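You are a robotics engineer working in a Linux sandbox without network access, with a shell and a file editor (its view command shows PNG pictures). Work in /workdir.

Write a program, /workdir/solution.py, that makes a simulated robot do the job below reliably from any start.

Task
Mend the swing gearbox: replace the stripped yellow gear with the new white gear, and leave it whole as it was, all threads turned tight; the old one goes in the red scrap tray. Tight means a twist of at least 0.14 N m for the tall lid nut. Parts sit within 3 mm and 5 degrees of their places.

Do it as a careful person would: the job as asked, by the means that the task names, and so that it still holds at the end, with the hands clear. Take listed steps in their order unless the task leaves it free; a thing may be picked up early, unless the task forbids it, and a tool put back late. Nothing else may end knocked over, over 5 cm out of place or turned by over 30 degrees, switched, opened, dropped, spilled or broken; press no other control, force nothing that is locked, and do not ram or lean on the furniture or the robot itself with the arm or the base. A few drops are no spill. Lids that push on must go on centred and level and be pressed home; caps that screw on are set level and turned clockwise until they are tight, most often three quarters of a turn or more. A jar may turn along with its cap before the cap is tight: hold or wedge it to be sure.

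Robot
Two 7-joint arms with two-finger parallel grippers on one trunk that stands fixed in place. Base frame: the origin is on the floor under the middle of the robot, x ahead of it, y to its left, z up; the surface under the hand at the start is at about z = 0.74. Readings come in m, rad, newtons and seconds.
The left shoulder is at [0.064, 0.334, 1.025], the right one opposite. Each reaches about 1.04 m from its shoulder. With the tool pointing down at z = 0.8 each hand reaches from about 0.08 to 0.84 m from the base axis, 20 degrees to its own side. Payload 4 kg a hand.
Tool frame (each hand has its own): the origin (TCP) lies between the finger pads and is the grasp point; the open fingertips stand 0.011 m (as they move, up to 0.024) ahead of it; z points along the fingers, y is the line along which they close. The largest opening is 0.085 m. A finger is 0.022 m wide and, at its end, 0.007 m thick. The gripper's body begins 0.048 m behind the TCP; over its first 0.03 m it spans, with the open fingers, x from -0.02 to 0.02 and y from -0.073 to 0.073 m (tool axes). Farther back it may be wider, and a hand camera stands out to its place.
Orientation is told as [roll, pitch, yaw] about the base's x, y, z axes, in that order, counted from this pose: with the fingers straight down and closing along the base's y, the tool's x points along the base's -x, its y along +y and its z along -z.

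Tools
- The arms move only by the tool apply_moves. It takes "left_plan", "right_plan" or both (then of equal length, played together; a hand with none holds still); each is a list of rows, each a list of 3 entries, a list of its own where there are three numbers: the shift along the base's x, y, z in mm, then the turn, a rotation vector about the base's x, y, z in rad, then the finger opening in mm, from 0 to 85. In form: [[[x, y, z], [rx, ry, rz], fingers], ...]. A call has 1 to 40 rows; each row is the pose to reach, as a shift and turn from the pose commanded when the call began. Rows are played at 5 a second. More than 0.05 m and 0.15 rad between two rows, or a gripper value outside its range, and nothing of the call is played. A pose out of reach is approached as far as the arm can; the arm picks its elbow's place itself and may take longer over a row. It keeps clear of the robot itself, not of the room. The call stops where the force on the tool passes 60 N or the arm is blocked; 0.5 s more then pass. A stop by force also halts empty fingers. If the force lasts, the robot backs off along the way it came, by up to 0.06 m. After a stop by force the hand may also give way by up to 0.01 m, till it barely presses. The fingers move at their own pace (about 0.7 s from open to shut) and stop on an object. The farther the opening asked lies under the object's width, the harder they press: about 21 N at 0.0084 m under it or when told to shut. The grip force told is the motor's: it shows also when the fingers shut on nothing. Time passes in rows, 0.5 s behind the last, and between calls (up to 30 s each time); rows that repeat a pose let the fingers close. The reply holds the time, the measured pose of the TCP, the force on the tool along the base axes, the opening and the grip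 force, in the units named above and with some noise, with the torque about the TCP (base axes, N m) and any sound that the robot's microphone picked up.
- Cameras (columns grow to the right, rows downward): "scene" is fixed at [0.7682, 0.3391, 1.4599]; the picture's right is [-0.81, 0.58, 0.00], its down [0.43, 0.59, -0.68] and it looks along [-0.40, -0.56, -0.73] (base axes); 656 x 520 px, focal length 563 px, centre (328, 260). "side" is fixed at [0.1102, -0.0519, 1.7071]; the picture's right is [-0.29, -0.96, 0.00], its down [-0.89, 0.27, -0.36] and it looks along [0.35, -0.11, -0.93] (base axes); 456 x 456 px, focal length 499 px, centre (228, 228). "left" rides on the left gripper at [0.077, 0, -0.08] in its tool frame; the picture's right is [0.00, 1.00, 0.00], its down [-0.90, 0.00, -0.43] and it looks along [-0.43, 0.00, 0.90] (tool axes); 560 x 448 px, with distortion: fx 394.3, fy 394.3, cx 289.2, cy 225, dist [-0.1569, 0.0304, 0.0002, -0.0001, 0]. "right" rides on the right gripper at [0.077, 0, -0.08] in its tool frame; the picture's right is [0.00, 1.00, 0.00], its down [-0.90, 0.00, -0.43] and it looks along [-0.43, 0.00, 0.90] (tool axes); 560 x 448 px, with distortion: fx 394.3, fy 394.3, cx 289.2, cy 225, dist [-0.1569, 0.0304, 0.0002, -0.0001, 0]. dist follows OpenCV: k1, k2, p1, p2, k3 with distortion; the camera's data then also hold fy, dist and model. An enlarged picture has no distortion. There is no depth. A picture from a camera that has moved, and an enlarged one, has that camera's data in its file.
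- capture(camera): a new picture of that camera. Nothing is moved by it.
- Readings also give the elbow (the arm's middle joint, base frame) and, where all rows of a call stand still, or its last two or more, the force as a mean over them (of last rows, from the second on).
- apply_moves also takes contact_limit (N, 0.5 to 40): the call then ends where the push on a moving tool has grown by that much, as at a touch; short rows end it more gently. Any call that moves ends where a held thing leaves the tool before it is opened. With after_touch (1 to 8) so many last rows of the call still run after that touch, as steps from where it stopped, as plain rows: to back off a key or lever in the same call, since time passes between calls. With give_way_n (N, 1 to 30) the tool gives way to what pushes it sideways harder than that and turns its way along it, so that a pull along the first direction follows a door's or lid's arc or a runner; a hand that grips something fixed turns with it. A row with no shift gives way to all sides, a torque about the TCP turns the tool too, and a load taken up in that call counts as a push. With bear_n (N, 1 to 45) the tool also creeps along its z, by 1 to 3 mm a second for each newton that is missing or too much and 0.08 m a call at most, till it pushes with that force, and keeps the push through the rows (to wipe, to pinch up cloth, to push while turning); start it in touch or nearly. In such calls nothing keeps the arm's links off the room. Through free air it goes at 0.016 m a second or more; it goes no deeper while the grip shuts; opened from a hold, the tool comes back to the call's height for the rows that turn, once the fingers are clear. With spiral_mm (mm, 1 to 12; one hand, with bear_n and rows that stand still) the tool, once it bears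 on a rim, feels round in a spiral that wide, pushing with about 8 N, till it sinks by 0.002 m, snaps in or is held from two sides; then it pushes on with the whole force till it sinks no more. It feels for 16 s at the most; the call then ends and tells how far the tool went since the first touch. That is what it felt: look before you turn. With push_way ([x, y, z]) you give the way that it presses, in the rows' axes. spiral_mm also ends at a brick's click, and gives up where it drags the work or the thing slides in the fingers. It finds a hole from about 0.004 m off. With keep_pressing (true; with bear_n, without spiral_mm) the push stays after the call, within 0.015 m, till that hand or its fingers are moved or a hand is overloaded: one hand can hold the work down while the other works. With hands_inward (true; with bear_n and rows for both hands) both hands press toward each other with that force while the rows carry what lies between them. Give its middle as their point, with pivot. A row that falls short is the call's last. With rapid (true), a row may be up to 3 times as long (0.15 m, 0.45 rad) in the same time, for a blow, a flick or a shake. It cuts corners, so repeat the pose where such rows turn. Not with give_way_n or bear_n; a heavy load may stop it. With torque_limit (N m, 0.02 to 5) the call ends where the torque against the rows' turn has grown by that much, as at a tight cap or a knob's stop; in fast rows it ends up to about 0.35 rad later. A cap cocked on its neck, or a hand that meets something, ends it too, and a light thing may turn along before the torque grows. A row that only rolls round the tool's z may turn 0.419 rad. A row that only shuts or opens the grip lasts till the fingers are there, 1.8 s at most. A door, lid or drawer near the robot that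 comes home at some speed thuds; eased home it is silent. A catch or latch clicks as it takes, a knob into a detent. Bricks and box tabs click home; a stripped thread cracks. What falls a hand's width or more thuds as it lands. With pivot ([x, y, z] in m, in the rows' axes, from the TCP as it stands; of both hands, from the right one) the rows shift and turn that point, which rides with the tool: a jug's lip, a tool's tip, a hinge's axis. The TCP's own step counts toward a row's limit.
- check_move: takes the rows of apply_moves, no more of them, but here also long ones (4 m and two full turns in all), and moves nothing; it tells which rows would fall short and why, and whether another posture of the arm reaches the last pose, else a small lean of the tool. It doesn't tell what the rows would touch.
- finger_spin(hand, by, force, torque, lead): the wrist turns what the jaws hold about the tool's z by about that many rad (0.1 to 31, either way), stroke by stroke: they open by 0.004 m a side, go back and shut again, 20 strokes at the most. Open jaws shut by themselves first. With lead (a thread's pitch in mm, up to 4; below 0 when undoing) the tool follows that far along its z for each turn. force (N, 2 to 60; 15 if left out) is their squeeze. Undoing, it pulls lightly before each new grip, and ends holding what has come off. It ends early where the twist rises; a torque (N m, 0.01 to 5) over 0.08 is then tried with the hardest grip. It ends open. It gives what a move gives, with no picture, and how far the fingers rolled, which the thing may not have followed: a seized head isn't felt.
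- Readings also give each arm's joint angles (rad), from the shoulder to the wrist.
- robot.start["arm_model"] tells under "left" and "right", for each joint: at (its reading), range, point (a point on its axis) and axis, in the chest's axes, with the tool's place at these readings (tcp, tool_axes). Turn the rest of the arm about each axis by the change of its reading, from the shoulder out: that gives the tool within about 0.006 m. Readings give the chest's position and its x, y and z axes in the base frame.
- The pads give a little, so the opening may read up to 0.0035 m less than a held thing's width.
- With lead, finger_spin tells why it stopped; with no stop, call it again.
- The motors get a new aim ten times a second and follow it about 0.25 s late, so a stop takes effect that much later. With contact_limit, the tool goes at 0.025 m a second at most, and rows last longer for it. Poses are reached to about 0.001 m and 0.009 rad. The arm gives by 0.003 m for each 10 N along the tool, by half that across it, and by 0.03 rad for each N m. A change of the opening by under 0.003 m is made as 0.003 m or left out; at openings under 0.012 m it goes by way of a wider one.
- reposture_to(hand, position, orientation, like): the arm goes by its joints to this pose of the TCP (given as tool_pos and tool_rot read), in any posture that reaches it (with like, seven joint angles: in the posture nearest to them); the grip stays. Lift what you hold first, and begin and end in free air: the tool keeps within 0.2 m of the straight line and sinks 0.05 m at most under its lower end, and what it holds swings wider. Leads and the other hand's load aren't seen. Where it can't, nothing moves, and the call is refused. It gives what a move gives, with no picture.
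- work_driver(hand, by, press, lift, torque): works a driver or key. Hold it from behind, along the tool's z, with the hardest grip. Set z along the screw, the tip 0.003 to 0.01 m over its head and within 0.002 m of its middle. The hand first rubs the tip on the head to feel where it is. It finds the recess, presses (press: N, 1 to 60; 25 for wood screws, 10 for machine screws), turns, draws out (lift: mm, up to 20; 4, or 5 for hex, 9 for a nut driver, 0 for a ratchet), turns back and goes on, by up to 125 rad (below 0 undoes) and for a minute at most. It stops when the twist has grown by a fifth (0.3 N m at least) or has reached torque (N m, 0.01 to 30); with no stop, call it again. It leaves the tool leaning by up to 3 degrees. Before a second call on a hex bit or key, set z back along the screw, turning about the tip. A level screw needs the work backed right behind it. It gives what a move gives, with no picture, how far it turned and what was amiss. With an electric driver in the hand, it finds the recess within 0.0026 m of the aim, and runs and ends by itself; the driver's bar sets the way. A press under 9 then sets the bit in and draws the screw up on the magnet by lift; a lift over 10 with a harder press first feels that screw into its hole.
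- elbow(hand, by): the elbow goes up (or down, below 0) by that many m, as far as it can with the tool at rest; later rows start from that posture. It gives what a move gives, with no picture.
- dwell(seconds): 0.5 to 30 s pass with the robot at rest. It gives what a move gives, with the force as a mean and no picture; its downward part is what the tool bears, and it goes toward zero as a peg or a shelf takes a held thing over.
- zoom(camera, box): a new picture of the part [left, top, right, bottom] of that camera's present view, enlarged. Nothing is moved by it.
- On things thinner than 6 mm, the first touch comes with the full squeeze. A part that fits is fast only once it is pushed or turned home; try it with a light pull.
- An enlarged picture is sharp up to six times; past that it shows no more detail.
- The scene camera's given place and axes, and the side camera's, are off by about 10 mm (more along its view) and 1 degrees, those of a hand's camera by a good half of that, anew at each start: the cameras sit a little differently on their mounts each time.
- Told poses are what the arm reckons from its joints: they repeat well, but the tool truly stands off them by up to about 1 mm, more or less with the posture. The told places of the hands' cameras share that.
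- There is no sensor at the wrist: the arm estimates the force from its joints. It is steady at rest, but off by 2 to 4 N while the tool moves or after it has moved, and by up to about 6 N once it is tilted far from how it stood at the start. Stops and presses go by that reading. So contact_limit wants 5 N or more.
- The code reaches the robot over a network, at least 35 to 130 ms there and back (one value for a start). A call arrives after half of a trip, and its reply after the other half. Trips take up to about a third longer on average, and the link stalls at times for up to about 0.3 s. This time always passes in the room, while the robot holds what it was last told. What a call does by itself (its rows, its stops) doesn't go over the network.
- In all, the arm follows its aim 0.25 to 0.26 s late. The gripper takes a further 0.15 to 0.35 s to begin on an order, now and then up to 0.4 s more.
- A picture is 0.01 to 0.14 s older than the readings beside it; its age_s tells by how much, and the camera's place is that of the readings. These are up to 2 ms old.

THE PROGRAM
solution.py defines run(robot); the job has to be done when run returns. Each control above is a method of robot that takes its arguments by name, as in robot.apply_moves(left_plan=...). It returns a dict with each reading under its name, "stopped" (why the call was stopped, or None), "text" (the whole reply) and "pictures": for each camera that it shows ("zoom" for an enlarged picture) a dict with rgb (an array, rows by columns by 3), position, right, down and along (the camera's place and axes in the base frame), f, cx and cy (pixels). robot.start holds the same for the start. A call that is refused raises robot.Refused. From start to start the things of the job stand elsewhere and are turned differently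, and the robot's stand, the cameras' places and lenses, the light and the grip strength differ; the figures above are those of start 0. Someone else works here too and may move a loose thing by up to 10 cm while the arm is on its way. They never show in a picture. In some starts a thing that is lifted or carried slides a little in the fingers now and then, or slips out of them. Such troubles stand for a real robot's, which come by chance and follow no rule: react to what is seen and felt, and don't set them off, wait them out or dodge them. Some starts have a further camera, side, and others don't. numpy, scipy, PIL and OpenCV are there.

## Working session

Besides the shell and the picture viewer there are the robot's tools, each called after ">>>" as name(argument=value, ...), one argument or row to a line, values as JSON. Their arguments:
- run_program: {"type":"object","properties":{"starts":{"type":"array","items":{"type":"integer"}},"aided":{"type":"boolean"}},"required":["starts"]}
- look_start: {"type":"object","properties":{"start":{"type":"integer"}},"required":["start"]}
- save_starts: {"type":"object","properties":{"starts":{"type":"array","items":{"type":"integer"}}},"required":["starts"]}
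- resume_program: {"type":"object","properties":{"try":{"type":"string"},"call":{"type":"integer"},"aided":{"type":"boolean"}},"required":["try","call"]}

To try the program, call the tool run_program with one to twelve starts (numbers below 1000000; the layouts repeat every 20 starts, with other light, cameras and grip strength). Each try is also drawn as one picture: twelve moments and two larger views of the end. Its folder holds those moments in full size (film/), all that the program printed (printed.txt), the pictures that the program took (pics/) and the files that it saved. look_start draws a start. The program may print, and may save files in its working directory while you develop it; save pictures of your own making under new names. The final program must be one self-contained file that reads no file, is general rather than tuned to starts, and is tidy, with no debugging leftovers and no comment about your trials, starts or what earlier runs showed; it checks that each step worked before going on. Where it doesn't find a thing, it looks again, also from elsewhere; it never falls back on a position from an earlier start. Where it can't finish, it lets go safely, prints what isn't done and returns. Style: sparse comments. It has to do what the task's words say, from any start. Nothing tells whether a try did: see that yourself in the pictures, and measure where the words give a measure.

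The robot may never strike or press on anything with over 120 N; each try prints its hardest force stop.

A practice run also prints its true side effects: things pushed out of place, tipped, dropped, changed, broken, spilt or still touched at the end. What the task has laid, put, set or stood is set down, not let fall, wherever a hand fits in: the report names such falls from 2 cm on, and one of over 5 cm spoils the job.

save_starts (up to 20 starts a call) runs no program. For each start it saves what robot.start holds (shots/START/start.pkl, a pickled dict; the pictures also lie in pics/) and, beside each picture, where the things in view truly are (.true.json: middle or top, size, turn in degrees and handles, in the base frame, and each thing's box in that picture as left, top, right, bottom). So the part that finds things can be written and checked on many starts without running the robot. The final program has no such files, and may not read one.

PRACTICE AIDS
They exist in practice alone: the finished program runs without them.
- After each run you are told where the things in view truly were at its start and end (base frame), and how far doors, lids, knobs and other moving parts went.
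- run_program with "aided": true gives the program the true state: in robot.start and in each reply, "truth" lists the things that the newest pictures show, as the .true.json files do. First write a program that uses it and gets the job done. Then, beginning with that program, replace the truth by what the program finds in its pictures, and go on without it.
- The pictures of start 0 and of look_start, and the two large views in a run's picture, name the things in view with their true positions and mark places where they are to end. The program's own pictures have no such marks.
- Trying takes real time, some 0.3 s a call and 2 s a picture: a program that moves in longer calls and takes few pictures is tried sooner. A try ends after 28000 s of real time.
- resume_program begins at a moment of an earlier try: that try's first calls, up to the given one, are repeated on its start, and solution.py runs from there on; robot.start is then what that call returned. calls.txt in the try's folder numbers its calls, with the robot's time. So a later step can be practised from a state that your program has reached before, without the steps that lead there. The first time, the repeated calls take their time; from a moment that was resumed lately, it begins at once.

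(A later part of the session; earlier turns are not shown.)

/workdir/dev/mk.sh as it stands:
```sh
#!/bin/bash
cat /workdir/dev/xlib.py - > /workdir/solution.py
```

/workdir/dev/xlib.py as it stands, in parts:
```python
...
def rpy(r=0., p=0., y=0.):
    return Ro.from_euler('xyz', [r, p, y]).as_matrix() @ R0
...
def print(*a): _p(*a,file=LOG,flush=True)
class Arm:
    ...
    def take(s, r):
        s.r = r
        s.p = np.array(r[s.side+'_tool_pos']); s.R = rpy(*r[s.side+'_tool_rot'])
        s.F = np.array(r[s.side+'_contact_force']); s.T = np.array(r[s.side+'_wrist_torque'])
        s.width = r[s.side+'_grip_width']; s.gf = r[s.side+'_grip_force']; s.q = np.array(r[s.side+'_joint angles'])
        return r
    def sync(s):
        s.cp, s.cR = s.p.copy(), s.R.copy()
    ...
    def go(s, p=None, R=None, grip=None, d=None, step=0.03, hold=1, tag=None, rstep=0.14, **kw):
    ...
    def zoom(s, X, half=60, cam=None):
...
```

```bash
cd /workdir; cat $(ls -d runs/* | tail -1)/log.txt | cut -c1-360; grep -l finger_spin runs/*/calls.txt | while read f; do echo $f; grep -B1 finger_spin $f; done
```

```text
start t=13.8 [0.002 0.004 1.573] [ 0.368  0.307 -0.131  1.937  0.052  0.902 -2.094] [0.1798, -0.2899, 1.4262] None
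pre t=15.5 [-0.003 -0.002  0.969] [ 0.476  0.298  0.005  1.946  0.002  0.894 -2.644] [0.172, -0.2782, 1.4268] None
fwd 0.14 t=23.4 [-0.005 -0.003 -0.307] [-0.34   0.613 -1.222  1.915  0.66   1.096  1.681] [0.2801, -0.418, 1.372] None
back t=31.2 [-0.002 -0.001  0.97 ] [ 0.48   0.298  0.016  1.944 -0.005  0.897 -2.634] [0.1729, -0.277, 1.4271] None
fwd 0.20 t=36.8 [-0.002 -0.005 -0.309] [-0.34   0.606 -1.215  1.92   0.656  1.086  1.681] [0.2781, -0.4168, 1.3739] None
back t=42.4 [ 0.    -0.003  0.967] [ 0.482  0.298  0.017  1.946 -0.009  0.894 -2.634] [0.1721, -0.2771, 1.4271] None
fwd 0.24 t=47.5 [-0.004 -0.002 -0.307] [-0.358  0.635 -1.26   1.916  0.684  1.115  1.656] [0.2861, -0.4248, 1.367] None
back t=52.4 [-0.005  0.     0.964] [ 1.278  0.459  1.117  1.97  -0.485  1.011 -2.112] [0.1238, -0.149, 1.3991] None
fwd 0.28 t=56.9 [-0.003 -0.003 -0.309] [-0.384  0.717 -1.367  1.915  0.773  1.185  1.56 ] [0.3081, -0.4409, 1.3458] None
back t=61.4 [-0.005 -0.002  0.97 ] [ 1.391  0.604  1.377  1.976 -0.663  1.126 -1.906] [0.1141, -0.0911, 1.367] None
elbow t=63.7 [-0.005  0.     0.976] [ 0.958  0.33   0.628  1.962 -0.237  0.92  -2.379] [0.1458, -0.219, 1.4219] None
mid t=66.9 [ 0.011  0.003 -2.812] [ 0.527  0.298  0.063  1.946 -0.01   0.897 -0.129] [0.1701, -0.272, 1.427] None
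fs t=70.2 [ 0.009  0.003 -2.813] [ 0.527  0.298  0.063  1.946 -0.012  0.894 -0.131] [0.1701, -0.272, 1.427] the jaws are shut, and hold nothing
             t=70.2 p=[ 390.3 -161.5  921. ] rot=[ 0.009  0.003 -2.813] F=[-0.9  0.7 -0.2] T=[-0.08 -0.06 -0.21] w=0.0 gf=32.3 q7=-0.13 fingers rolled: 0.0 | strokes: 0 | stopped: the jaws are shut, and hold nothing
runs/009_start0/calls.txt
31 54.5 s zoom
32 82.4 s finger_spin
33 82.5 s zoom
34 122.4 s finger_spin
35 122.5 s zoom
36 162.4 s finger_spin
37 162.5 s zoom
38 202.1 s finger_spin
runs/010_start0/calls.txt
31 54.5 s zoom
32 82.4 s finger_spin
33 82.5 s zoom
34 122.4 s finger_spin
35 122.5 s zoom
36 162.4 s finger_spin
37 162.5 s zoom
38 202.1 s finger_spin
39 203.1 s apply_moves
40 212.5 s finger_spin
runs/011_start0/calls.txt
31 54.5 s zoom
32 82.4 s finger_spin
33 82.5 s zoom
34 122.4 s finger_spin
35 122.5 s zoom
36 162.4 s finger_spin
37 162.5 s zoom
38 202.1 s finger_spin
39 203.1 s apply_moves
40 212.5 s finger_spin
runs/012_start0/calls.txt
31 54.5 s zoom
32 82.4 s finger_spin
33 82.5 s zoom
34 122.4 s finger_spin
35 122.5 s zoom
36 162.4 s finger_spin
37 162.5 s zoom
38 202.1 s finger_spin
39 203.1 s apply_moves
40 212.5 s finger_spin
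runs/013_start0/calls.txt
31 54.5 s zoom
32 82.4 s finger_spin
33 82.5 s zoom
34 122.4 s finger_spin
35 122.5 s zoom
36 162.4 s finger_spin
37 162.5 s zoom
38 202.1 s finger_spin
39 203.1 s apply_moves
40 212.5 s finger_spin
runs/015_start0/calls.txt
31 54.5 s zoom
32 82.4 s finger_spin
33 82.5 s zoom
34 122.4 s finger_spin
35 122.5 s zoom
36 162.4 s finger_spin
37 162.5 s zoom
38 202.1 s finger_spin
39 203.1 s apply_moves
40 212.5 s finger_spin
runs/016_start0/calls.txt
31 54.5 s zoom
32 82.4 s finger_spin
33 82.5 s zoom
34 122.4 s finger_spin
35 122.5 s zoom
36 162.4 s finger_spin
37 162.5 s zoom
38 202.1 s finger_spin
39 203.1 s apply_moves
40 212.5 s finger_spin
--
248 573.7 s zoom
249 638.7 s finger_spin
runs/017_start0/calls.txt
31 54.5 s zoom
32 82.4 s finger_spin
33 82.5 s zoom
34 122.4 s finger_spin
35 122.5 s zoom
36 162.4 s finger_spin
37 162.5 s zoom
38 202.1 s finger_spin
39 203.1 s apply_moves
40 212.5 s finger_spin
--
248 573.7 s zoom
249 638.7 s finger_spin
--
261 664.0 s apply_moves
262 676.9 s finger_spin
263 677.0 s zoom
264 688.3 s finger_spin
265 688.5 s zoom
266 700.4 s finger_spin
267 700.6 s zoom
268 713.5 s finger_spin
269 713.7 s zoom
270 742.7 s finger_spin
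runs/020_start7/calls.txt
17 66.9 s apply_moves
18 70.2 s finger_spin
```

```bash
cd /workdir
dev/mk.sh <<'E'
def run(robot):
    T={t['name']:t for t in robot.start['truth']}
    l=Arm(robot,'left'); l.go([0.28,0.50,1.13],step=0.045)
    a = Arm(robot, 'right')
    data=[]
    def shot(tag,X=None,half=100):
        r=robot.capture(camera='right') if X is None else a.zoom(X,half)
        for t in r['truth']: T[t['name']]=t
        data.append(dict(tag=tag,p=a.p,R=a.R,q=a.q,pic=list(r['pictures'].values())[0],w=a.width))
        print(tag,'%.1f'%a.r['time_s'],a.q,np.round(a.r['right_elbow'],3),a.r['stopped'], 'leant' in a.r['text']); return r
    def aim(C,yaw,tilt,dist,roll=0):
        R=Ro.from_euler('z',yaw).as_matrix()@rpy(roll,tilt,0)
        return np.array(C)-R@[-0.43,0,0.903]*dist-R@[0.077,0,-0.0805],R
    h=np.pi/2
    p,R=aim([0.39,-0.30,0.74],h,0.35,0.44)
    a.take(robot.reposture_to(hand='right', position=list(p), orientation=[0,0.35,h], like=[1.2,0.25,0.8,1.7,0.15,1.45,-2.0])); a.sync(); a.cp=p; a.cR=R
    shot('survey')
    a.go(*aim([0.39,0.04,0.74],h,0.35,0.44),step=0.04,hold=2); shot('survey')
    a.go(*aim(T['gearbox parts board']['centre'],h,0.2,0.28),step=0.04,hold=2); shot('board')
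    G=np.array(T['new white gear']['centre'])
    a.go(*aim(G,h,0.1,0.25),step=0.04,hold=2); shot('gear',G,70)
    a.go(*aim(G,2*h,0.1,0.25),step=0.04,hold=2); shot('gear',G,70)
    C=np.array(T['gearbox lid']['centre'])+[0,0,0.014]
    a.go(d=[0,0,0.03],hold=0)
    for yaw,tilt,roll,dist in [(2*h,0,0,0.2),(3*h,0,0,0.2),(2*h+0.6,0.35,0,0.26),(h+0.6,0,0.3,0.2),(h,0.35,0,0.19),(h,0,0,0.18)]:
        a.go(*aim(C,yaw,tilt,dist,roll),step=0.04,hold=2); shot('cal')
    pickle.dump((data,T),open('cal.pkl','wb'))
E
```

```text
(no output)
```

>>> run_program(
  starts=[4,5],
  aided=true,
)

```text
start 4: the program ran to its end; ended at 46 s after 24 calls; force stops 0; side effects: none; picture: runs/021_start4/film.png
truly, at the start (base frame, m): new white gear middle [0.251, 0.055, 0.757], turned 151.0 degrees; gearbox lid middle [0.39, -0.157, 0.816], turned -90.0 degrees; tall lid nut middle [0.39, -0.108, 0.822], turned -90.0 degrees; tall lid nut middle [0.39, -0.206, 0.822], turned -90.0 degrees; blue swing knob middle [0.39, -0.15, 0.851], turned -90.0 degrees; scrap top [0.349, -0.318, 0.744], turned -117.0 degrees; red scrap tray middle [0.349, -0.318, 0.754], turned -117.0 degrees; table fan motor middle [0.439, -0.147, 0.795], turned -90.0 degrees; gearbox leaflet middle [0.71, -0.158, 0.873], turned -92.0 degrees; gearbox parts board middle [0.36, 0.067, 0.75], turned -102.0 degrees
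truly, at the end (base frame, m): new white gear middle [0.251, 0.055, 0.757], turned 151.0 degrees; gearbox lid middle [0.39, -0.157, 0.816], turned -90.0 degrees; tall lid nut middle [0.39, -0.108, 0.822], turned -90.0 degrees; tall lid nut middle [0.39, -0.206, 0.822], turned -90.0 degrees; blue swing knob middle [0.39, -0.15, 0.851], turned -90.0 degrees; scrap top [0.349, -0.318, 0.744], turned -117.0 degrees; table fan motor middle [0.439, -0.147, 0.795], turned -90.0 degrees; red scrap tray middle [0.349, -0.318, 0.754], turned -117.0 degrees; gearbox parts board middle [0.36, 0.067, 0.75], turned -102.0 degrees; gearbox leaflet middle [0.71, -0.158, 0.873], turned -92.0 degrees; red work shorts middle [0.437, 0.395, 0.767], its own corners (two of the hem, then the upper outer ends) [[0.48, 0.357, 0.741], [0.475, 0.484, 0.741], [0.477, 0.425, 0.753], [0.526, 0.395, 0.741]], the middle of its top edge [0.461, 0.536, 0.774], 24% lying open

start 5: the program ran to its end; ended at 35 s after 24 calls; force stops 0; side effects: none; picture: runs/021_start5/film.png
truly, at the start (base frame, m): new white gear middle [0.259, -0.259, 0.75], turned -43.0 degrees; gearbox lid middle [0.39, -0.257, 0.816], turned -90.0 degrees; tall lid nut middle [0.39, -0.208, 0.822], turned -90.0 degrees; tall lid nut middle [0.39, -0.306, 0.822], turned -90.0 degrees; blue swing knob middle [0.39, -0.25, 0.851], turned -90.0 degrees; scrap top [0.308, -0.426, 0.744], turned -70.0 degrees; gearbox leaflet middle [0.675, -0.164, 0.873], turned -89.0 degrees; gearbox parts board middle [0.355, -0.065, 0.75], turned -90.0 degrees; table fan motor middle [0.439, -0.247, 0.795], turned -90.0 degrees; red scrap tray middle [0.308, -0.426, 0.754], turned -70.0 degrees
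truly, at the end (base frame, m): new white gear middle [0.259, -0.259, 0.75], turned -43.0 degrees; gearbox lid middle [0.39, -0.257, 0.816], turned -90.0 degrees; tall lid nut middle [0.39, -0.208, 0.822], turned -90.0 degrees; tall lid nut middle [0.39, -0.306, 0.822], turned -90.0 degrees; blue swing knob middle [0.39, -0.25, 0.851], turned -90.0 degrees; scrap top [0.308, -0.426, 0.744], turned -70.0 degrees; table fan motor middle [0.439, -0.247, 0.795], turned -90.0 degrees; red scrap tray middle [0.308, -0.426, 0.754], turned -70.0 degrees; gearbox parts board middle [0.355, -0.065, 0.75], turned -90.0 degrees; gearbox leaflet middle [0.675, -0.164, 0.873], turned -89.0 degrees; red work shorts middle [0.437, 0.295, 0.767], its own corners (two of the hem, then the upper outer ends) [[0.48, 0.257, 0.741], [0.475, 0.384, 0.741], [0.478, 0.325, 0.753], [0.526, 0.295, 0.741]], the middle of its top edge [0.461, 0.436, 0.774], 24% lying open
```

```bash
cd /workdir; for d in $(ls -d runs/* | tail -2); do cat $d/log.txt | cut -c1-260; done
```

```text
survey 18.4 [ 1.087  0.145  0.808  1.705  0.232  1.438 -1.89 ] [ 0.097 -0.275  1.44 ] None False
survey 21.4 [ 1.211  0.726  0.637  0.838 -0.141  1.909 -2.258] [ 0.166 -0.068  1.337] None False
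board 23.3 [ 1.306  0.691  0.588  1.365 -0.23   1.33  -2.306] [ 0.137 -0.07   1.347] None False
gear 25.1 [ 1.513  0.51   0.572  1.751 -0.246  1.054 -2.428] [ 0.078 -0.122  1.39 ] None False
gear 28.6 [ 1.288  0.433  0.206  1.81   0.007  0.86  -1.107] [ 0.115 -0.161  1.406] None False
cal 32.0 [ 0.682  0.307  0.274  1.908 -0.099  0.939 -0.36 ] [ 0.164 -0.253  1.425] None False
cal 35.6 [ 0.469  0.3   -0.042  1.908  0.019  0.932  1.047] [ 0.173 -0.279  1.427] None False
cal 38.3 [ 0.445 -0.045  0.028  2.182 -0.101  0.661  0.255] [ 0.045 -0.343  1.445] None False
cal 42.0 [ 0.63   0.56   0.215  1.552 -0.063  1.335 -1.375] [ 0.245 -0.202  1.38 ] None False
cal 44.5 [ 1.038  0.506  0.431  1.737  0.082  1.15  -2.248] [ 0.17  -0.155  1.392] None False
cal 46.3 [ 0.761  0.325  0.365  1.963 -0.15   0.88  -1.887] [ 0.163 -0.24   1.423] None False
survey 8.1 [ 1.079  0.141  0.789  1.709  0.241  1.438 -1.904] [ 0.097 -0.277  1.441] None False
survey 10.9 [ 1.208  0.723  0.628  0.843 -0.134  1.902 -2.264] [ 0.166 -0.069  1.338] None False
board 13.0 [ 1.269  0.475  0.648  1.758 -0.136  1.126 -2.164] [ 0.124 -0.145  1.397] None False
gear 15.2 [ 1.152  0.019  0.778  2.426  0.113  0.744 -2.028] [ 0.072 -0.321  1.445] None False
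gear 18.6 [ 1.124 -0.04   0.756  2.471  0.112  0.613 -0.457] [ 0.061 -0.344  1.445] None False
cal 21.4 [ 0.935  0.314  0.923  2.018 -0.305  0.953  0.148] [ 0.146 -0.226  1.423] None False
cal 24.8 [ 0.696  0.237  0.55   2.033 -0.152  0.909  1.506] [ 0.142 -0.269  1.433] None False
cal 27.4 [ 0.637 -0.136  0.569  2.241 -0.162  0.719  0.648] [ 0.021 -0.367  1.442] None False
cal 30.9 [ 0.632  0.506  0.494  1.702 -0.108  1.262 -1.082] [ 0.23  -0.213  1.391] None False
cal 33.1 [ 1.089  0.433  0.73   1.941  0.047  1.007 -1.99 ] [ 0.15  -0.173  1.405] None False
cal 34.8 [ 0.733  0.283  0.648  2.066 -0.223  0.864 -1.527] [ 0.154 -0.254  1.428] None False
```

>>> run_program(
  starts=[20,21,22,23,26,27,28,29,30],
  aided=true,
)

```text
start 20: the program ran to its end; ended at 34 s after 24 calls; force stops 0; side effects: none; picture: runs/022_start20/film.png
truly, at the start (base frame, m): new white gear middle [0.273, -0.125, 0.75], turned -86.0 degrees; gearbox lid middle [0.39, -0.157, 0.816], turned -90.0 degrees; tall lid nut middle [0.39, -0.108, 0.822], turned -90.0 degrees; tall lid nut middle [0.39, -0.206, 0.822], turned -90.0 degrees; blue swing knob middle [0.39, -0.15, 0.851], turned -90.0 degrees; scrap top [0.413, -0.335, 0.744], turned -109.0 degrees; gearbox parts board middle [0.355, 0.035, 0.75], turned -90.0 degrees; table fan motor middle [0.439, -0.147, 0.795], turned -90.0 degrees; red scrap tray middle [0.413, -0.335, 0.754], turned -109.0 degrees; gearbox leaflet middle [0.683, -0.016, 0.873], turned -89.0 degrees
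truly, at the end (base frame, m): new white gear middle [0.273, -0.125, 0.75], turned -86.0 degrees; gearbox lid middle [0.39, -0.157, 0.816], turned -90.0 degrees; tall lid nut middle [0.39, -0.108, 0.822], turned -90.0 degrees; tall lid nut middle [0.39, -0.206, 0.822], turned -90.0 degrees; blue swing knob middle [0.39, -0.15, 0.851], turned -90.0 degrees; scrap top [0.413, -0.335, 0.744], turned -109.0 degrees; table fan motor middle [0.439, -0.147, 0.795], turned -90.0 degrees; red scrap tray middle [0.413, -0.335, 0.754], turned -109.0 degrees; gearbox parts board middle [0.355, 0.035, 0.75], turned -90.0 degrees; gearbox leaflet middle [0.683, -0.016, 0.873], turned -89.0 degrees; red work shorts middle [0.437, 0.395, 0.767], its own corners (two of the hem, then the upper outer ends) [[0.48, 0.357, 0.741], [0.475, 0.484, 0.741], [0.477, 0.425, 0.753], [0.526, 0.395, 0.741]], the middle of its top edge [0.461, 0.536, 0.774], 24% lying open

start 21: the program ran to its end; ended at 35 s after 24 calls; force stops 0; side effects: none; picture: runs/022_start21/film.png
truly, at the start (base frame, m): new white gear middle [0.489, 0.003, 0.757], turned 14.0 degrees; gearbox lid middle [0.39, -0.157, 0.816], turned -90.0 degrees; tall lid nut middle [0.39, -0.108, 0.822], turned -90.0 degrees; tall lid nut middle [0.39, -0.206, 0.822], turned -90.0 degrees; blue swing knob middle [0.39, -0.15, 0.851], turned -90.0 degrees; scrap top [0.461, -0.374, 0.744], turned -56.0 degrees; red scrap tray middle [0.461, -0.374, 0.754], turned -56.0 degrees; gearbox parts board middle [0.445, 0.107, 0.75], turned -115.0 degrees; table fan motor middle [0.439, -0.147, 0.795], turned -90.0 degrees; gearbox leaflet middle [0.725, -0.2, 0.873], turned -90.0 degrees
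truly, at the end (base frame, m): new white gear middle [0.489, 0.003, 0.757], turned 14.0 degrees; gearbox lid middle [0.39, -0.157, 0.816], turned -90.0 degrees; tall lid nut middle [0.39, -0.108, 0.822], turned -90.0 degrees; tall lid nut middle [0.39, -0.206, 0.822], turned -90.0 degrees; blue swing knob middle [0.39, -0.15, 0.851], turned -90.0 degrees; scrap top [0.461, -0.374, 0.744], turned -56.0 degrees; table fan motor middle [0.439, -0.147, 0.795], turned -90.0 degrees; red scrap tray middle [0.461, -0.374, 0.754], turned -56.0 degrees; gearbox parts board middle [0.445, 0.107, 0.75], turned -115.0 degrees; gearbox leaflet middle [0.725, -0.2, 0.873], turned -90.0 degrees; red work shorts middle [0.437, 0.395, 0.767], its own corners (two of the hem, then the upper outer ends) [[0.48, 0.357, 0.741], [0.475, 0.484, 0.741], [0.477, 0.425, 0.753], [0.526, 0.395, 0.741]], the middle of its top edge [0.461, 0.536, 0.774], 24% lying open

start 22: the program ran to its end; ended at 32 s after 24 calls; force stops 0; side effects: none; picture: runs/022_start22/film.png
truly, at the start (base frame, m): new white gear middle [0.347, 0.011, 0.757], turned 45.0 degrees; gearbox lid middle [0.39, -0.157, 0.816], turned -90.0 degrees; tall lid nut middle [0.39, -0.108, 0.822], turned -90.0 degrees; tall lid nut middle [0.39, -0.206, 0.822], turned -90.0 degrees; blue swing knob middle [0.39, -0.15, 0.851], turned -90.0 degrees; scrap top [0.383, -0.32, 0.744], turned -96.0 degrees; table fan motor middle [0.439, -0.147, 0.795], turned -90.0 degrees; gearbox parts board middle [0.444, 0.065, 0.75], turned -80.0 degrees; red scrap tray middle [0.383, -0.32, 0.754], turned -96.0 degrees; gearbox leaflet middle [0.676, -0.033, 0.873], turned -89.0 degrees
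truly, at the end (base frame, m): new white gear middle [0.347, 0.011, 0.757], turned 45.0 degrees; gearbox lid middle [0.39, -0.157, 0.816], turned -90.0 degrees; tall lid nut middle [0.39, -0.108, 0.822], turned -90.0 degrees; tall lid nut middle [0.39, -0.206, 0.822], turned -90.0 degrees; blue swing knob middle [0.39, -0.15, 0.851], turned -90.0 degrees; scrap top [0.383, -0.32, 0.744], turned -96.0 degrees; table fan motor middle [0.439, -0.147, 0.795], turned -90.0 degrees; red scrap tray middle [0.383, -0.32, 0.754], turned -96.0 degrees; gearbox parts board middle [0.444, 0.065, 0.75], turned -80.0 degrees; gearbox leaflet middle [0.676, -0.033, 0.873], turned -89.0 degrees; red work shorts middle [0.437, 0.395, 0.767], its own corners (two of the hem, then the upper outer ends) [[0.48, 0.357, 0.741], [0.475, 0.484, 0.741], [0.478, 0.425, 0.753], [0.526, 0.395, 0.741]], the middle of its top edge [0.461, 0.536, 0.774], 24% lying open

start 23: the program ran to its end; ended at 36 s after 24 calls; force stops 0; side effects: none; picture: runs/022_start23/film.png
truly, at the start (base frame, m): new white gear middle [0.332, 0.106, 0.758], turned 44.0 degrees; gearbox lid middle [0.39, -0.157, 0.816], turned -90.0 degrees; tall lid nut middle [0.39, -0.108, 0.822], turned -90.0 degrees; tall lid nut middle [0.39, -0.206, 0.822], turned -90.0 degrees; blue swing knob middle [0.39, -0.15, 0.851], turned -90.0 degrees; scrap top [0.344, -0.333, 0.744], turned -116.0 degrees; gearbox leaflet middle [0.718, -0.091, 0.873], turned -83.0 degrees; table fan motor middle [0.439, -0.147, 0.795], turned -90.0 degrees; gearbox parts board middle [0.422, 0.052, 0.75], turned -113.0 degrees; red scrap tray middle [0.344, -0.333, 0.754], turned -116.0 degrees
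truly, at the end (base frame, m): new white gear middle [0.332, 0.106, 0.758], turned 44.0 degrees; gearbox lid middle [0.39, -0.157, 0.816], turned -90.0 degrees; tall lid nut middle [0.39, -0.108, 0.822], turned -90.0 degrees; tall lid nut middle [0.39, -0.206, 0.822], turned -90.0 degrees; blue swing knob middle [0.39, -0.15, 0.851], turned -90.0 degrees; scrap top [0.344, -0.333, 0.744], turned -116.0 degrees; table fan motor middle [0.439, -0.147, 0.795], turned -90.0 degrees; red scrap tray middle [0.344, -0.333, 0.754], turned -116.0 degrees; gearbox parts board middle [0.422, 0.052, 0.75], turned -113.0 degrees; gearbox leaflet middle [0.718, -0.091, 0.873], turned -83.0 degrees; red work shorts middle [0.437, 0.395, 0.767], its own corners (two of the hem, then the upper outer ends) [[0.48, 0.357, 0.741], [0.475, 0.484, 0.741], [0.477, 0.425, 0.753], [0.526, 0.395, 0.741]], the middle of its top edge [0.461, 0.536, 0.774], 24% lying open

start 26: the program ran to its end; ended at 32 s after 24 calls; force stops 0; side effects: none; picture: runs/022_start26/film.png
truly, at the start (base frame, m): new white gear middle [0.296, 0.022, 0.762], turned -97.0 degrees; gearbox lid middle [0.39, -0.157, 0.816], turned -90.0 degrees; tall lid nut middle [0.39, -0.108, 0.822], turned -90.0 degrees; tall lid nut middle [0.39, -0.206, 0.822], turned -90.0 degrees; blue swing knob middle [0.39, -0.15, 0.851], turned -90.0 degrees; scrap top [0.301, -0.34, 0.744], turned -80.0 degrees; gearbox parts board middle [0.333, 0.065, 0.75], turned -106.0 degrees; table fan motor middle [0.439, -0.147, 0.795], turned -90.0 degrees; red scrap tray middle [0.301, -0.34, 0.754], turned -80.0 degrees; gearbox leaflet middle [0.741, -0.083, 0.873], turned -82.0 degrees
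truly, at the end (base frame, m): new white gear middle [0.296, 0.022, 0.762], turned -97.0 degrees; gearbox lid middle [0.39, -0.157, 0.816], turned -90.0 degrees; tall lid nut middle [0.39, -0.108, 0.822], turned -90.0 degrees; tall lid nut middle [0.39, -0.206, 0.822], turned -90.0 degrees; blue swing knob middle [0.39, -0.15, 0.851], turned -90.0 degrees; scrap top [0.301, -0.34, 0.744], turned -80.0 degrees; table fan motor middle [0.439, -0.147, 0.795], turned -90.0 degrees; red scrap tray middle [0.301, -0.34, 0.754], turned -80.0 degrees; gearbox parts board middle [0.333, 0.065, 0.75], turned -106.0 degrees; gearbox leaflet middle [0.741, -0.083, 0.873], turned -82.0 degrees; red work shorts middle [0.437, 0.395, 0.767], its own corners (two of the hem, then the upper outer ends) [[0.48, 0.357, 0.741], [0.475, 0.484, 0.741], [0.477, 0.425, 0.753], [0.526, 0.395, 0.741]], the middle of its top edge [0.461, 0.536, 0.774], 24% lying open

start 27: the program ran to its end; ended at 46 s after 24 calls; force stops 0; side effects: none; picture: runs/022_start27/film.png
truly, at the start (base frame, m): new white gear middle [0.311, -0.121, 0.75], turned -99.0 degrees; gearbox lid middle [0.39, -0.157, 0.816], turned -90.0 degrees; tall lid nut middle [0.39, -0.108, 0.822], turned -90.0 degrees; tall lid nut middle [0.39, -0.206, 0.822], turned -90.0 degrees; blue swing knob middle [0.39, -0.15, 0.851], turned -90.0 degrees; scrap top [0.396, -0.326, 0.744], turned -127.0 degrees; red scrap tray middle [0.396, -0.326, 0.754], turned -127.0 degrees; table fan motor middle [0.439, -0.147, 0.795], turned -90.0 degrees; gearbox leaflet middle [0.731, -0.103, 0.873], turned -92.0 degrees; gearbox parts board middle [0.355, 0.035, 0.75], turned -90.0 degrees
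truly, at the end (base frame, m): new white gear middle [0.311, -0.121, 0.75], turned -99.0 degrees; gearbox lid middle [0.39, -0.157, 0.816], turned -90.0 degrees; tall lid nut middle [0.39, -0.108, 0.822], turned -90.0 degrees; tall lid nut middle [0.39, -0.206, 0.822], turned -90.0 degrees; blue swing knob middle [0.39, -0.15, 0.851], turned -90.0 degrees; scrap top [0.396, -0.326, 0.744], turned -127.0 degrees; table fan motor middle [0.439, -0.147, 0.795], turned -90.0 degrees; red scrap tray middle [0.396, -0.326, 0.754], turned -127.0 degrees; gearbox parts board middle [0.355, 0.035, 0.75], turned -90.0 degrees; gearbox leaflet middle [0.731, -0.103, 0.873], turned -92.0 degrees; red work shorts middle [0.437, 0.395, 0.767], its own corners (two of the hem, then the upper outer ends) [[0.48, 0.357, 0.741], [0.475, 0.484, 0.741], [0.477, 0.425, 0.753], [0.526, 0.395, 0.741]], the middle of its top edge [0.461, 0.536, 0.774], 24% lying open

start 28: the program ran to its end; ended at 35 s after 24 calls; force stops 0; side effects: none; picture: runs/022_start28/film.png
truly, at the start (base frame, m): new white gear middle [0.565, 0.091, 0.762], turned -43.0 degrees; gearbox lid middle [0.39, -0.157, 0.816], turned -90.0 degrees; tall lid nut middle [0.39, -0.108, 0.822], turned -90.0 degrees; tall lid nut middle [0.39, -0.206, 0.822], turned -90.0 degrees; blue swing knob middle [0.39, -0.15, 0.851], turned -90.0 degrees; scrap top [0.439, -0.316, 0.744], turned -79.0 degrees; gearbox leaflet middle [0.723, -0.125, 0.873], turned -93.0 degrees; table fan motor middle [0.439, -0.147, 0.795], turned -90.0 degrees; gearbox parts board middle [0.464, 0.077, 0.75], turned -59.0 degrees; red scrap tray middle [0.439, -0.316, 0.754], turned -79.0 degrees
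truly, at the end (base frame, m): new white gear middle [0.565, 0.091, 0.762], turned -43.0 degrees; gearbox lid middle [0.39, -0.157, 0.816], turned -90.0 degrees; tall lid nut middle [0.39, -0.108, 0.822], turned -90.0 degrees; tall lid nut middle [0.39, -0.206, 0.822], turned -90.0 degrees; blue swing knob middle [0.39, -0.15, 0.851], turned -90.0 degrees; scrap top [0.439, -0.316, 0.744], turned -79.0 degrees; table fan motor middle [0.439, -0.147, 0.795], turned -90.0 degrees; red scrap tray middle [0.439, -0.316, 0.754], turned -79.0 degrees; gearbox parts board middle [0.464, 0.077, 0.75], turned -59.0 degrees; gearbox leaflet middle [0.723, -0.125, 0.873], turned -93.0 degrees; red work shorts middle [0.437, 0.395, 0.767], its own corners (two of the hem, then the upper outer ends) [[0.48, 0.357, 0.741], [0.475, 0.484, 0.741], [0.477, 0.425, 0.753], [0.526, 0.395, 0.741]], the middle of its top edge [0.461, 0.536, 0.774], 24% lying open

start 29: the program ran to its end; ended at 34 s after 24 calls; force stops 0; side effects: none; picture: runs/022_start29/film.png
truly, at the start (base frame, m): new white gear middle [0.355, 0.016, 0.762], turned -160.0 degrees; gearbox lid middle [0.39, -0.157, 0.816], turned -90.0 degrees; tall lid nut middle [0.39, -0.108, 0.822], turned -90.0 degrees; tall lid nut middle [0.39, -0.206, 0.822], turned -90.0 degrees; blue swing knob middle [0.39, -0.15, 0.851], turned -90.0 degrees; scrap top [0.427, -0.387, 0.744], turned -61.0 degrees; red scrap tray middle [0.427, -0.387, 0.754], turned -61.0 degrees; table fan motor middle [0.439, -0.147, 0.795], turned -90.0 degrees; gearbox parts board middle [0.348, 0.056, 0.75], turned -125.0 degrees
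truly, at the end (base frame, m): new white gear middle [0.355, 0.016, 0.762], turned -160.0 degrees; gearbox lid middle [0.39, -0.157, 0.816], turned -90.0 degrees; tall lid nut middle [0.39, -0.108, 0.822], turned -90.0 degrees; tall lid nut middle [0.39, -0.206, 0.822], turned -90.0 degrees; blue swing knob middle [0.39, -0.15, 0.851], turned -90.0 degrees; scrap top [0.427, -0.387, 0.744], turned -61.0 degrees; table fan motor middle [0.439, -0.147, 0.795], turned -90.0 degrees; gearbox parts board middle [0.348, 0.056, 0.75], turned -125.0 degrees; red scrap tray middle [0.427, -0.387, 0.754], turned -61.0 degrees; gearbox leaflet middle [0.683, -0.196, 0.873], turned -88.0 degrees; red work shorts middle [0.437, 0.395, 0.767], its own corners (two of the hem, then the upper outer ends) [[0.48, 0.357, 0.741], [0.475, 0.484, 0.741], [0.478, 0.425, 0.753], [0.526, 0.395, 0.741]], the middle of its top edge [0.461, 0.536, 0.774], 24% lying open

start 30: the program ran to its end; ended at 35 s after 24 calls; force stops 0; side effects: none; picture: runs/022_start30/film.png
truly, at the start (base frame, m): new white gear middle [0.281, 0.013, 0.762], turned -148.0 degrees; gearbox lid middle [0.39, -0.207, 0.816], turned -90.0 degrees; tall lid nut middle [0.39, -0.158, 0.822], turned -90.0 degrees; tall lid nut middle [0.39, -0.256, 0.822], turned -90.0 degrees; blue swing knob middle [0.39, -0.2, 0.851], turned -90.0 degrees; scrap top [0.359, -0.409, 0.744], turned -85.0 degrees; gearbox parts board middle [0.359, -0.015, 0.75], turned -106.0 degrees; table fan motor middle [0.439, -0.197, 0.795], turned -90.0 degrees; red scrap tray middle [0.359, -0.409, 0.754], turned -85.0 degrees; gearbox leaflet middle [0.728, -0.215, 0.873], turned -94.0 degrees
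truly, at the end (base frame, m): new white gear middle [0.281, 0.013, 0.762], turned -148.0 degrees; gearbox lid middle [0.39, -0.207, 0.816], turned -90.0 degrees; tall lid nut middle [0.39, -0.158, 0.822], turned -90.0 degrees; tall lid nut middle [0.39, -0.256, 0.822], turned -90.0 degrees; blue swing knob middle [0.39, -0.2, 0.851], turned -90.0 degrees; scrap top [0.359, -0.409, 0.744], turned -85.0 degrees; table fan motor middle [0.439, -0.197, 0.795], turned -90.0 degrees; gearbox parts board middle [0.359, -0.015, 0.75], turned -106.0 degrees; red scrap tray middle [0.359, -0.409, 0.754], turned -85.0 degrees; gearbox leaflet middle [0.728, -0.215, 0.873], turned -94.0 degrees; red work shorts middle [0.437, 0.345, 0.767], its own corners (two of the hem, then the upper outer ends) [[0.48, 0.307, 0.741], [0.475, 0.434, 0.741], [0.478, 0.375, 0.753], [0.526, 0.345, 0.741]], the middle of its top edge [0.461, 0.486, 0.774], 24% lying open
```

>>> run_program(
  starts=[31,32,33,34,35,36,37,38,39],
  aided=true,
)

```text
start 31: the program ran to its end; ended at 33 s after 24 calls; force stops 0; side effects: none; picture: runs/023_start31/film.png
truly, at the start (base frame, m): new white gear middle [0.314, -0.069, 0.75], turned -126.0 degrees; gearbox lid middle [0.39, -0.157, 0.816], turned -90.0 degrees; tall lid nut middle [0.39, -0.108, 0.822], turned -90.0 degrees; tall lid nut middle [0.39, -0.206, 0.822], turned -90.0 degrees; blue swing knob middle [0.39, -0.15, 0.851], turned -90.0 degrees; scrap top [0.379, -0.375, 0.744], turned -113.0 degrees; gearbox parts board middle [0.355, 0.035, 0.75], turned -90.0 degrees; table fan motor middle [0.439, -0.147, 0.795], turned -90.0 degrees; red scrap tray middle [0.379, -0.375, 0.754], turned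 -113.0 degrees; gearbox leaflet middle [0.677, -0.14, 0.873], turned -79.0 degrees
truly, at the end (base frame, m): new white gear middle [0.314, -0.069, 0.75], turned -126.0 degrees; gearbox lid middle [0.39, -0.157, 0.816], turned -90.0 degrees; tall lid nut middle [0.39, -0.108, 0.822], turned -90.0 degrees; tall lid nut middle [0.39, -0.206, 0.822], turned -90.0 degrees; blue swing knob middle [0.39, -0.15, 0.851], turned -90.0 degrees; scrap top [0.379, -0.375, 0.744], turned -113.0 degrees; table fan motor middle [0.439, -0.147, 0.795], turned -90.0 degrees; gearbox parts board middle [0.355, 0.035, 0.75], turned -90.0 degrees; red scrap tray middle [0.379, -0.375, 0.754], turned -113.0 degrees; gearbox leaflet middle [0.677, -0.14, 0.873], turned -79.0 degrees; red work shorts middle [0.437, 0.395, 0.767], its own corners (two of the hem, then the upper outer ends) [[0.48, 0.357, 0.741], [0.475, 0.484, 0.741], [0.478, 0.425, 0.753], [0.526, 0.395, 0.741]], the middle of its top edge [0.461, 0.536, 0.774], 24% lying open

start 32: the program ran to its end; ended at 32 s after 24 calls; force stops 0; side effects: none; picture: runs/023_start32/film.png
truly, at the start (base frame, m): new white gear middle [0.297, -0.184, 0.75], turned 138.0 degrees; gearbox lid middle [0.39, -0.157, 0.816], turned -90.0 degrees; tall lid nut middle [0.39, -0.108, 0.822], turned -90.0 degrees; tall lid nut middle [0.39, -0.206, 0.822], turned -90.0 degrees; blue swing knob middle [0.39, -0.15, 0.851], turned -90.0 degrees; scrap top [0.455, -0.352, 0.744], turned -96.0 degrees; red scrap tray middle [0.455, -0.352, 0.754], turned -96.0 degrees; gearbox parts board middle [0.355, 0.035, 0.75], turned -90.0 degrees; table fan motor middle [0.439, -0.147, 0.795], turned -90.0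 degrees; gearbox leaflet middle [0.686, -0.092, 0.873], turned -104.0 degrees
truly, at the end (base frame, m): new white gear middle [0.297, -0.184, 0.75], turned 138.0 degrees; gearbox lid middle [0.39, -0.157, 0.816], turned -90.0 degrees; tall lid nut middle [0.39, -0.108, 0.822], turned -90.0 degrees; tall lid nut middle [0.39, -0.206, 0.822], turned -90.0 degrees; blue swing knob middle [0.39, -0.15, 0.851], turned -90.0 degrees; scrap top [0.455, -0.352, 0.744], turned -96.0 degrees; table fan motor middle [0.439, -0.147, 0.795], turned -90.0 degrees; gearbox parts board middle [0.355, 0.035, 0.75], turned -90.0 degrees; red scrap tray middle [0.455, -0.352, 0.754], turned -96.0 degrees; gearbox leaflet middle [0.686, -0.092, 0.873], turned -104.0 degrees; red work shorts middle [0.437, 0.395, 0.767], its own corners (two of the hem, then the upper outer ends) [[0.48, 0.357, 0.741], [0.475, 0.484, 0.741], [0.477, 0.425, 0.753], [0.526, 0.395, 0.741]], the middle of its top edge [0.461, 0.536, 0.774], 24% lying open

start 33: the program ran to its end; ended at 36 s after 24 calls; force stops 0; side effects: none; picture: runs/023_start33/film.png
truly, at the start (base frame, m): new white gear middle [0.35, 0.063, 0.762], turned 58.0 degrees; gearbox lid middle [0.39, -0.157, 0.816], turned -90.0 degrees; tall lid nut middle [0.39, -0.108, 0.822], turned -90.0 degrees; tall lid nut middle [0.39, -0.206, 0.822], turned -90.0 degrees; blue swing knob middle [0.39, -0.15, 0.851], turned -90.0 degrees; scrap top [0.498, -0.37, 0.744], turned -100.0 degrees; gearbox leaflet middle [0.723, -0.171, 0.873], turned -98.0 degrees; table fan motor middle [0.439, -0.147, 0.795], turned -90.0 degrees; gearbox parts board middle [0.335, 0.08, 0.75], turned -123.0 degrees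; red scrap tray middle [0.498, -0.37, 0.754], turned -100.0 degrees
truly, at the end (base frame, m): new white gear middle [0.35, 0.063, 0.762], turned 58.0 degrees; gearbox lid middle [0.39, -0.157, 0.816], turned -90.0 degrees; tall lid nut middle [0.39, -0.108, 0.822], turned -90.0 degrees; tall lid nut middle [0.39, -0.206, 0.822], turned -90.0 degrees; blue swing knob middle [0.39, -0.15, 0.851], turned -90.0 degrees; scrap top [0.498, -0.37, 0.744], turned -100.0 degrees; table fan motor middle [0.439, -0.147, 0.795], turned -90.0 degrees; red scrap tray middle [0.498, -0.37, 0.754], turned -100.0 degrees; gearbox parts board middle [0.335, 0.08, 0.75], turned -123.0 degrees; gearbox leaflet middle [0.723, -0.171, 0.873], turned -98.0 degrees; red work shorts middle [0.437, 0.395, 0.767], its own corners (two of the hem, then the upper outer ends) [[0.48, 0.357, 0.741], [0.475, 0.484, 0.741], [0.478, 0.425, 0.753], [0.526, 0.395, 0.741]], the middle of its top edge [0.461, 0.536, 0.774], 24% lying open

start 34: the program ran to its end; ended at 41 s after 24 calls; force stops 0; side effects: none; picture: runs/023_start34/film.png
truly, at the start (base frame, m): new white gear middle [0.382, 0.069, 0.762], turned 91.0 degrees; gearbox lid middle [0.39, -0.157, 0.816], turned -90.0 degrees; tall lid nut middle [0.39, -0.108, 0.822], turned -90.0 degrees; tall lid nut middle [0.39, -0.206, 0.822], turned -90.0 degrees; blue swing knob middle [0.39, -0.15, 0.851], turned -90.0 degrees; scrap top [0.455, -0.355, 0.744], turned -71.0 degrees; red scrap tray middle [0.455, -0.355, 0.754], turned -71.0 degrees; table fan motor middle [0.439, -0.147, 0.795], turned -90.0 degrees; gearbox parts board middle [0.473, 0.043, 0.75], turned -72.0 degrees; gearbox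 leaflet middle [0.733, -0.208, 0.873], turned -87.0 degrees
truly, at the end (base frame, m): new white gear middle [0.382, 0.069, 0.762], turned 91.0 degrees; gearbox lid middle [0.39, -0.157, 0.816], turned -90.0 degrees; tall lid nut middle [0.39, -0.108, 0.822], turned -90.0 degrees; tall lid nut middle [0.39, -0.206, 0.822], turned -90.0 degrees; blue swing knob middle [0.39, -0.15, 0.851], turned -90.0 degrees; scrap top [0.455, -0.355, 0.744], turned -71.0 degrees; table fan motor middle [0.439, -0.147, 0.795], turned -90.0 degrees; red scrap tray middle [0.455, -0.355, 0.754], turned -71.0 degrees; gearbox parts board middle [0.473, 0.043, 0.75], turned -72.0 degrees; gearbox leaflet middle [0.733, -0.208, 0.873], turned -87.0 degrees; red work shorts middle [0.437, 0.395, 0.767], its own corners (two of the hem, then the upper outer ends) [[0.48, 0.357, 0.741], [0.475, 0.484, 0.741], [0.477, 0.425, 0.753], [0.526, 0.395, 0.741]], the middle of its top edge [0.461, 0.536, 0.774], 24% lying open

start 35: the program ran to its end; ended at 36 s after 24 calls; force stops 0; side effects: none; picture: runs/023_start35/film.png
truly, at the start (base frame, m): new white gear middle [0.413, -0.002, 0.762], turned -17.0 degrees; gearbox lid middle [0.39, -0.157, 0.816], turned -90.0 degrees; tall lid nut middle [0.39, -0.108, 0.822], turned -90.0 degrees; tall lid nut middle [0.39, -0.206, 0.822], turned -90.0 degrees; blue swing knob middle [0.39, -0.15, 0.851], turned -90.0 degrees; scrap top [0.483, -0.378, 0.744], turned -80.0 degrees; gearbox leaflet middle [0.705, -0.078, 0.873], turned -87.0 degrees; table fan motor middle [0.439, -0.147, 0.795], turned -90.0 degrees; gearbox parts board middle [0.397, 0.056, 0.75], turned -78.0 degrees; red scrap tray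 middle [0.483, -0.378, 0.754], turned -80.0 degrees
truly, at the end (base frame, m): new white gear middle [0.413, -0.002, 0.762], turned -17.0 degrees; gearbox lid middle [0.39, -0.157, 0.816], turned -90.0 degrees; tall lid nut middle [0.39, -0.108, 0.822], turned -90.0 degrees; tall lid nut middle [0.39, -0.206, 0.822], turned -90.0 degrees; blue swing knob middle [0.39, -0.15, 0.851], turned -90.0 degrees; scrap top [0.483, -0.378, 0.744], turned -80.0 degrees; table fan motor middle [0.439, -0.147, 0.795], turned -90.0 degrees; gearbox parts board middle [0.397, 0.056, 0.75], turned -78.0 degrees; red scrap tray middle [0.483, -0.378, 0.754], turned -80.0 degrees; gearbox leaflet middle [0.705, -0.078, 0.873], turned -87.0 degrees; red work shorts middle [0.437, 0.395, 0.767], its own corners (two of the hem, then the upper outer ends) [[0.48, 0.357, 0.741], [0.475, 0.484, 0.741], [0.477, 0.425, 0.753], [0.526, 0.395, 0.741]], the middle of its top edge [0.461, 0.536, 0.774], 24% lying open

start 36: the program ran to its end; ended at 39 s after 24 calls; force stops 0; side effects: none; picture: runs/023_start36/film.png
truly, at the start (base frame, m): new white gear middle [0.405, 0.055, 0.762], turned -49.0 degrees; gearbox lid middle [0.39, -0.157, 0.816], turned -90.0 degrees; tall lid nut middle [0.39, -0.108, 0.822], turned -90.0 degrees; tall lid nut middle [0.39, -0.206, 0.822], turned -90.0 degrees; blue swing knob middle [0.39, -0.15, 0.851], turned -90.0 degrees; scrap top [0.413, -0.321, 0.744], turned -108.0 degrees; gearbox parts board middle [0.359, 0.085, 0.75], turned -102.0 degrees; table fan motor middle [0.439, -0.147, 0.795], turned -90.0 degrees; gearbox leaflet middle [0.65, -0.065, 0.873], turned -90.0 degrees; red scrap tray middle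 [0.413, -0.321, 0.754], turned -108.0 degrees
truly, at the end (base frame, m): new white gear middle [0.405, 0.055, 0.762], turned -49.0 degrees; gearbox lid middle [0.39, -0.157, 0.816], turned -90.0 degrees; tall lid nut middle [0.39, -0.108, 0.822], turned -90.0 degrees; tall lid nut middle [0.39, -0.206, 0.822], turned -90.0 degrees; blue swing knob middle [0.39, -0.15, 0.851], turned -90.0 degrees; scrap top [0.413, -0.321, 0.744], turned -108.0 degrees; table fan motor middle [0.439, -0.147, 0.795], turned -90.0 degrees; red scrap tray middle [0.413, -0.321, 0.754], turned -108.0 degrees; gearbox leaflet middle [0.65, -0.065, 0.873], turned -90.0 degrees; gearbox parts board middle [0.359, 0.085, 0.75], turned -102.0 degrees; red work shorts middle [0.437, 0.395, 0.767], its own corners (two of the hem, then the upper outer ends) [[0.48, 0.357, 0.741], [0.475, 0.484, 0.741], [0.478, 0.425, 0.753], [0.526, 0.395, 0.741]], the middle of its top edge [0.461, 0.536, 0.774], 24% lying open

start 37: the program ran to its end; ended at 32 s after 24 calls; force stops 0; side effects: none; picture: runs/023_start37/film.png
truly, at the start (base frame, m): new white gear middle [0.369, 0.039, 0.756], turned 90.0 degrees; gearbox lid middle [0.39, -0.157, 0.816], turned -90.0 degrees; tall lid nut middle [0.39, -0.108, 0.822], turned -90.0 degrees; tall lid nut middle [0.39, -0.206, 0.822], turned -90.0 degrees; blue swing knob middle [0.39, -0.15, 0.851], turned -90.0 degrees; scrap top [0.494, -0.312, 0.744], turned -108.0 degrees; table fan motor middle [0.439, -0.147, 0.795], turned -90.0 degrees; gearbox parts board middle [0.453, 0.099, 0.75], turned -102.0 degrees; red scrap tray middle [0.494, -0.312, 0.754], turned -108.0 degrees; gearbox leaflet middle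 [0.747, -0.137, 0.873], turned -94.0 degrees
truly, at the end (base frame, m): new white gear middle [0.369, 0.039, 0.756], turned 90.0 degrees; gearbox lid middle [0.39, -0.157, 0.816], turned -90.0 degrees; tall lid nut middle [0.39, -0.108, 0.822], turned -90.0 degrees; tall lid nut middle [0.39, -0.206, 0.822], turned -90.0 degrees; blue swing knob middle [0.39, -0.15, 0.851], turned -90.0 degrees; scrap top [0.494, -0.312, 0.744], turned -108.0 degrees; table fan motor middle [0.439, -0.147, 0.795], turned -90.0 degrees; red scrap tray middle [0.494, -0.312, 0.754], turned -108.0 degrees; gearbox parts board middle [0.453, 0.099, 0.75], turned -102.0 degrees; gearbox leaflet middle [0.747, -0.137, 0.873], turned -94.0 degrees; red work shorts middle [0.437, 0.395, 0.767], its own corners (two of the hem, then the upper outer ends) [[0.48, 0.357, 0.741], [0.475, 0.484, 0.741], [0.477, 0.425, 0.753], [0.526, 0.395, 0.741]], the middle of its top edge [0.461, 0.536, 0.774], 24% lying open

start 38: the program ran to its end; ended at 34 s after 24 calls; force stops 0; side effects: none; picture: runs/023_start38/film.png
truly, at the start (base frame, m): new white gear middle [0.277, 0.098, 0.757], turned -152.0 degrees; gearbox lid middle [0.39, -0.157, 0.816], turned -90.0 degrees; tall lid nut middle [0.39, -0.108, 0.822], turned -90.0 degrees; tall lid nut middle [0.39, -0.206, 0.822], turned -90.0 degrees; blue swing knob middle [0.39, -0.15, 0.851], turned -90.0 degrees; scrap top [0.393, -0.339, 0.744], turned -93.0 degrees; table fan motor middle [0.439, -0.147, 0.795], turned -90.0 degrees; gearbox parts board middle [0.382, 0.1, 0.75], turned -93.0 degrees; red scrap tray middle [0.393, -0.339, 0.754], turned -93.0 degrees; gearbox leaflet middle [0.661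, -0.129, 0.873], turned -96.0 degrees
truly, at the end (base frame, m): new white gear middle [0.277, 0.098, 0.757], turned -152.0 degrees; gearbox lid middle [0.39, -0.157, 0.816], turned -90.0 degrees; tall lid nut middle [0.39, -0.108, 0.822], turned -90.0 degrees; tall lid nut middle [0.39, -0.206, 0.822], turned -90.0 degrees; blue swing knob middle [0.39, -0.15, 0.851], turned -90.0 degrees; table fan motor middle [0.439, -0.147, 0.795], turned -90.0 degrees; red scrap tray middle [0.393, -0.339, 0.754], turned -93.0 degrees; gearbox leaflet middle [0.661, -0.129, 0.873], turned -96.0 degrees; gearbox parts board middle [0.382, 0.1, 0.75], turned -93.0 degrees; red work shorts middle [0.437, 0.395, 0.767], its own corners (two of the hem, then the upper outer ends) [[0.48, 0.357, 0.741], [0.475, 0.484, 0.741], [0.478, 0.425, 0.753], [0.526, 0.395, 0.741]], the middle of its top edge [0.461, 0.536, 0.774], 24% lying open

start 39: the program ran to its end; ended at 33 s after 24 calls; force stops 0; side effects: none; picture: runs/023_start39/film.png
truly, at the start (base frame, m): new white gear middle [0.286, 0.131, 0.762], turned -124.0 degrees; gearbox lid middle [0.39, -0.157, 0.816], turned -90.0 degrees; tall lid nut middle [0.39, -0.108, 0.822], turned -90.0 degrees; tall lid nut middle [0.39, -0.206, 0.822], turned -90.0 degrees; blue swing knob middle [0.39, -0.15, 0.851], turned -90.0 degrees; scrap top [0.294, -0.329, 0.744], turned -100.0 degrees; red scrap tray middle [0.294, -0.329, 0.754], turned -100.0 degrees; gearbox parts board middle [0.356, 0.07, 0.75], turned -121.0 degrees; table fan motor middle [0.439, -0.147, 0.795], turned -90.0 degrees; gearbox leaflet middle [0.692, -0.181, 0.873], turned -94.0 degrees
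truly, at the end (base frame, m): new white gear middle [0.286, 0.131, 0.762], turned -124.0 degrees; gearbox lid middle [0.39, -0.157, 0.816], turned -90.0 degrees; tall lid nut middle [0.39, -0.108, 0.822], turned -90.0 degrees; tall lid nut middle [0.39, -0.206, 0.822], turned -90.0 degrees; blue swing knob middle [0.39, -0.15, 0.851], turned -90.0 degrees; scrap top [0.294, -0.329, 0.744], turned -100.0 degrees; table fan motor middle [0.439, -0.147, 0.795], turned -90.0 degrees; red scrap tray middle [0.294, -0.329, 0.754], turned -100.0 degrees; gearbox parts board middle [0.356, 0.07, 0.75], turned -121.0 degrees; gearbox leaflet middle [0.692, -0.181, 0.873], turned -94.0 degrees; red work shorts middle [0.437, 0.395, 0.767], its own corners (two of the hem, then the upper outer ends) [[0.48, 0.357, 0.741], [0.475, 0.484, 0.741], [0.477, 0.425, 0.753], [0.526, 0.395, 0.741]], the middle of its top edge [0.461, 0.536, 0.774], 24% lying open
```

```bash
cd /workdir; cat runs/02[123]_*/log.txt | grep -v "None False"; cat runs/02[123]_*/log.txt | awk '{print}' | sed 's/.*\] \[ *//' | awk '{print $2}' | sort -n | head -3
python - <<'E'
import pickle,glob,numpy as np
from PIL import Image
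fs=sorted(glob.glob('runs/02[123]_*/cal.pkl'))
ims=[]
for f in fs:
    D,T=pickle.load(open(f,'rb'))
    ims.append(np.vstack([D[0]['pic']['rgb'],D[1]['pic']['rgb']]))
M=np.vstack([np.hstack(ims[i:i+7]+[ims[0]*0]*(7-len(ims[i:i+7]))) for i in range(0,20,7)])
Image.fromarray(M).resize((1900,M.shape[0]*1900//M.shape[1]),Image.LANCZOS).save('/tmp/m.png')
print([f.split('/')[1] for f in fs])
E
```

```text
-0.367
-0.346
-0.346
['021_start4', '021_start5', '022_start20', '022_start21', '022_start22', '022_start23', '022_start26', '022_start27', '022_start28', '022_start29', '022_start30', '023_start31', '023_start32', '023_start33', '023_start34', '023_start35', '023_start36', '023_start37', '023_start38', '023_start39']
```

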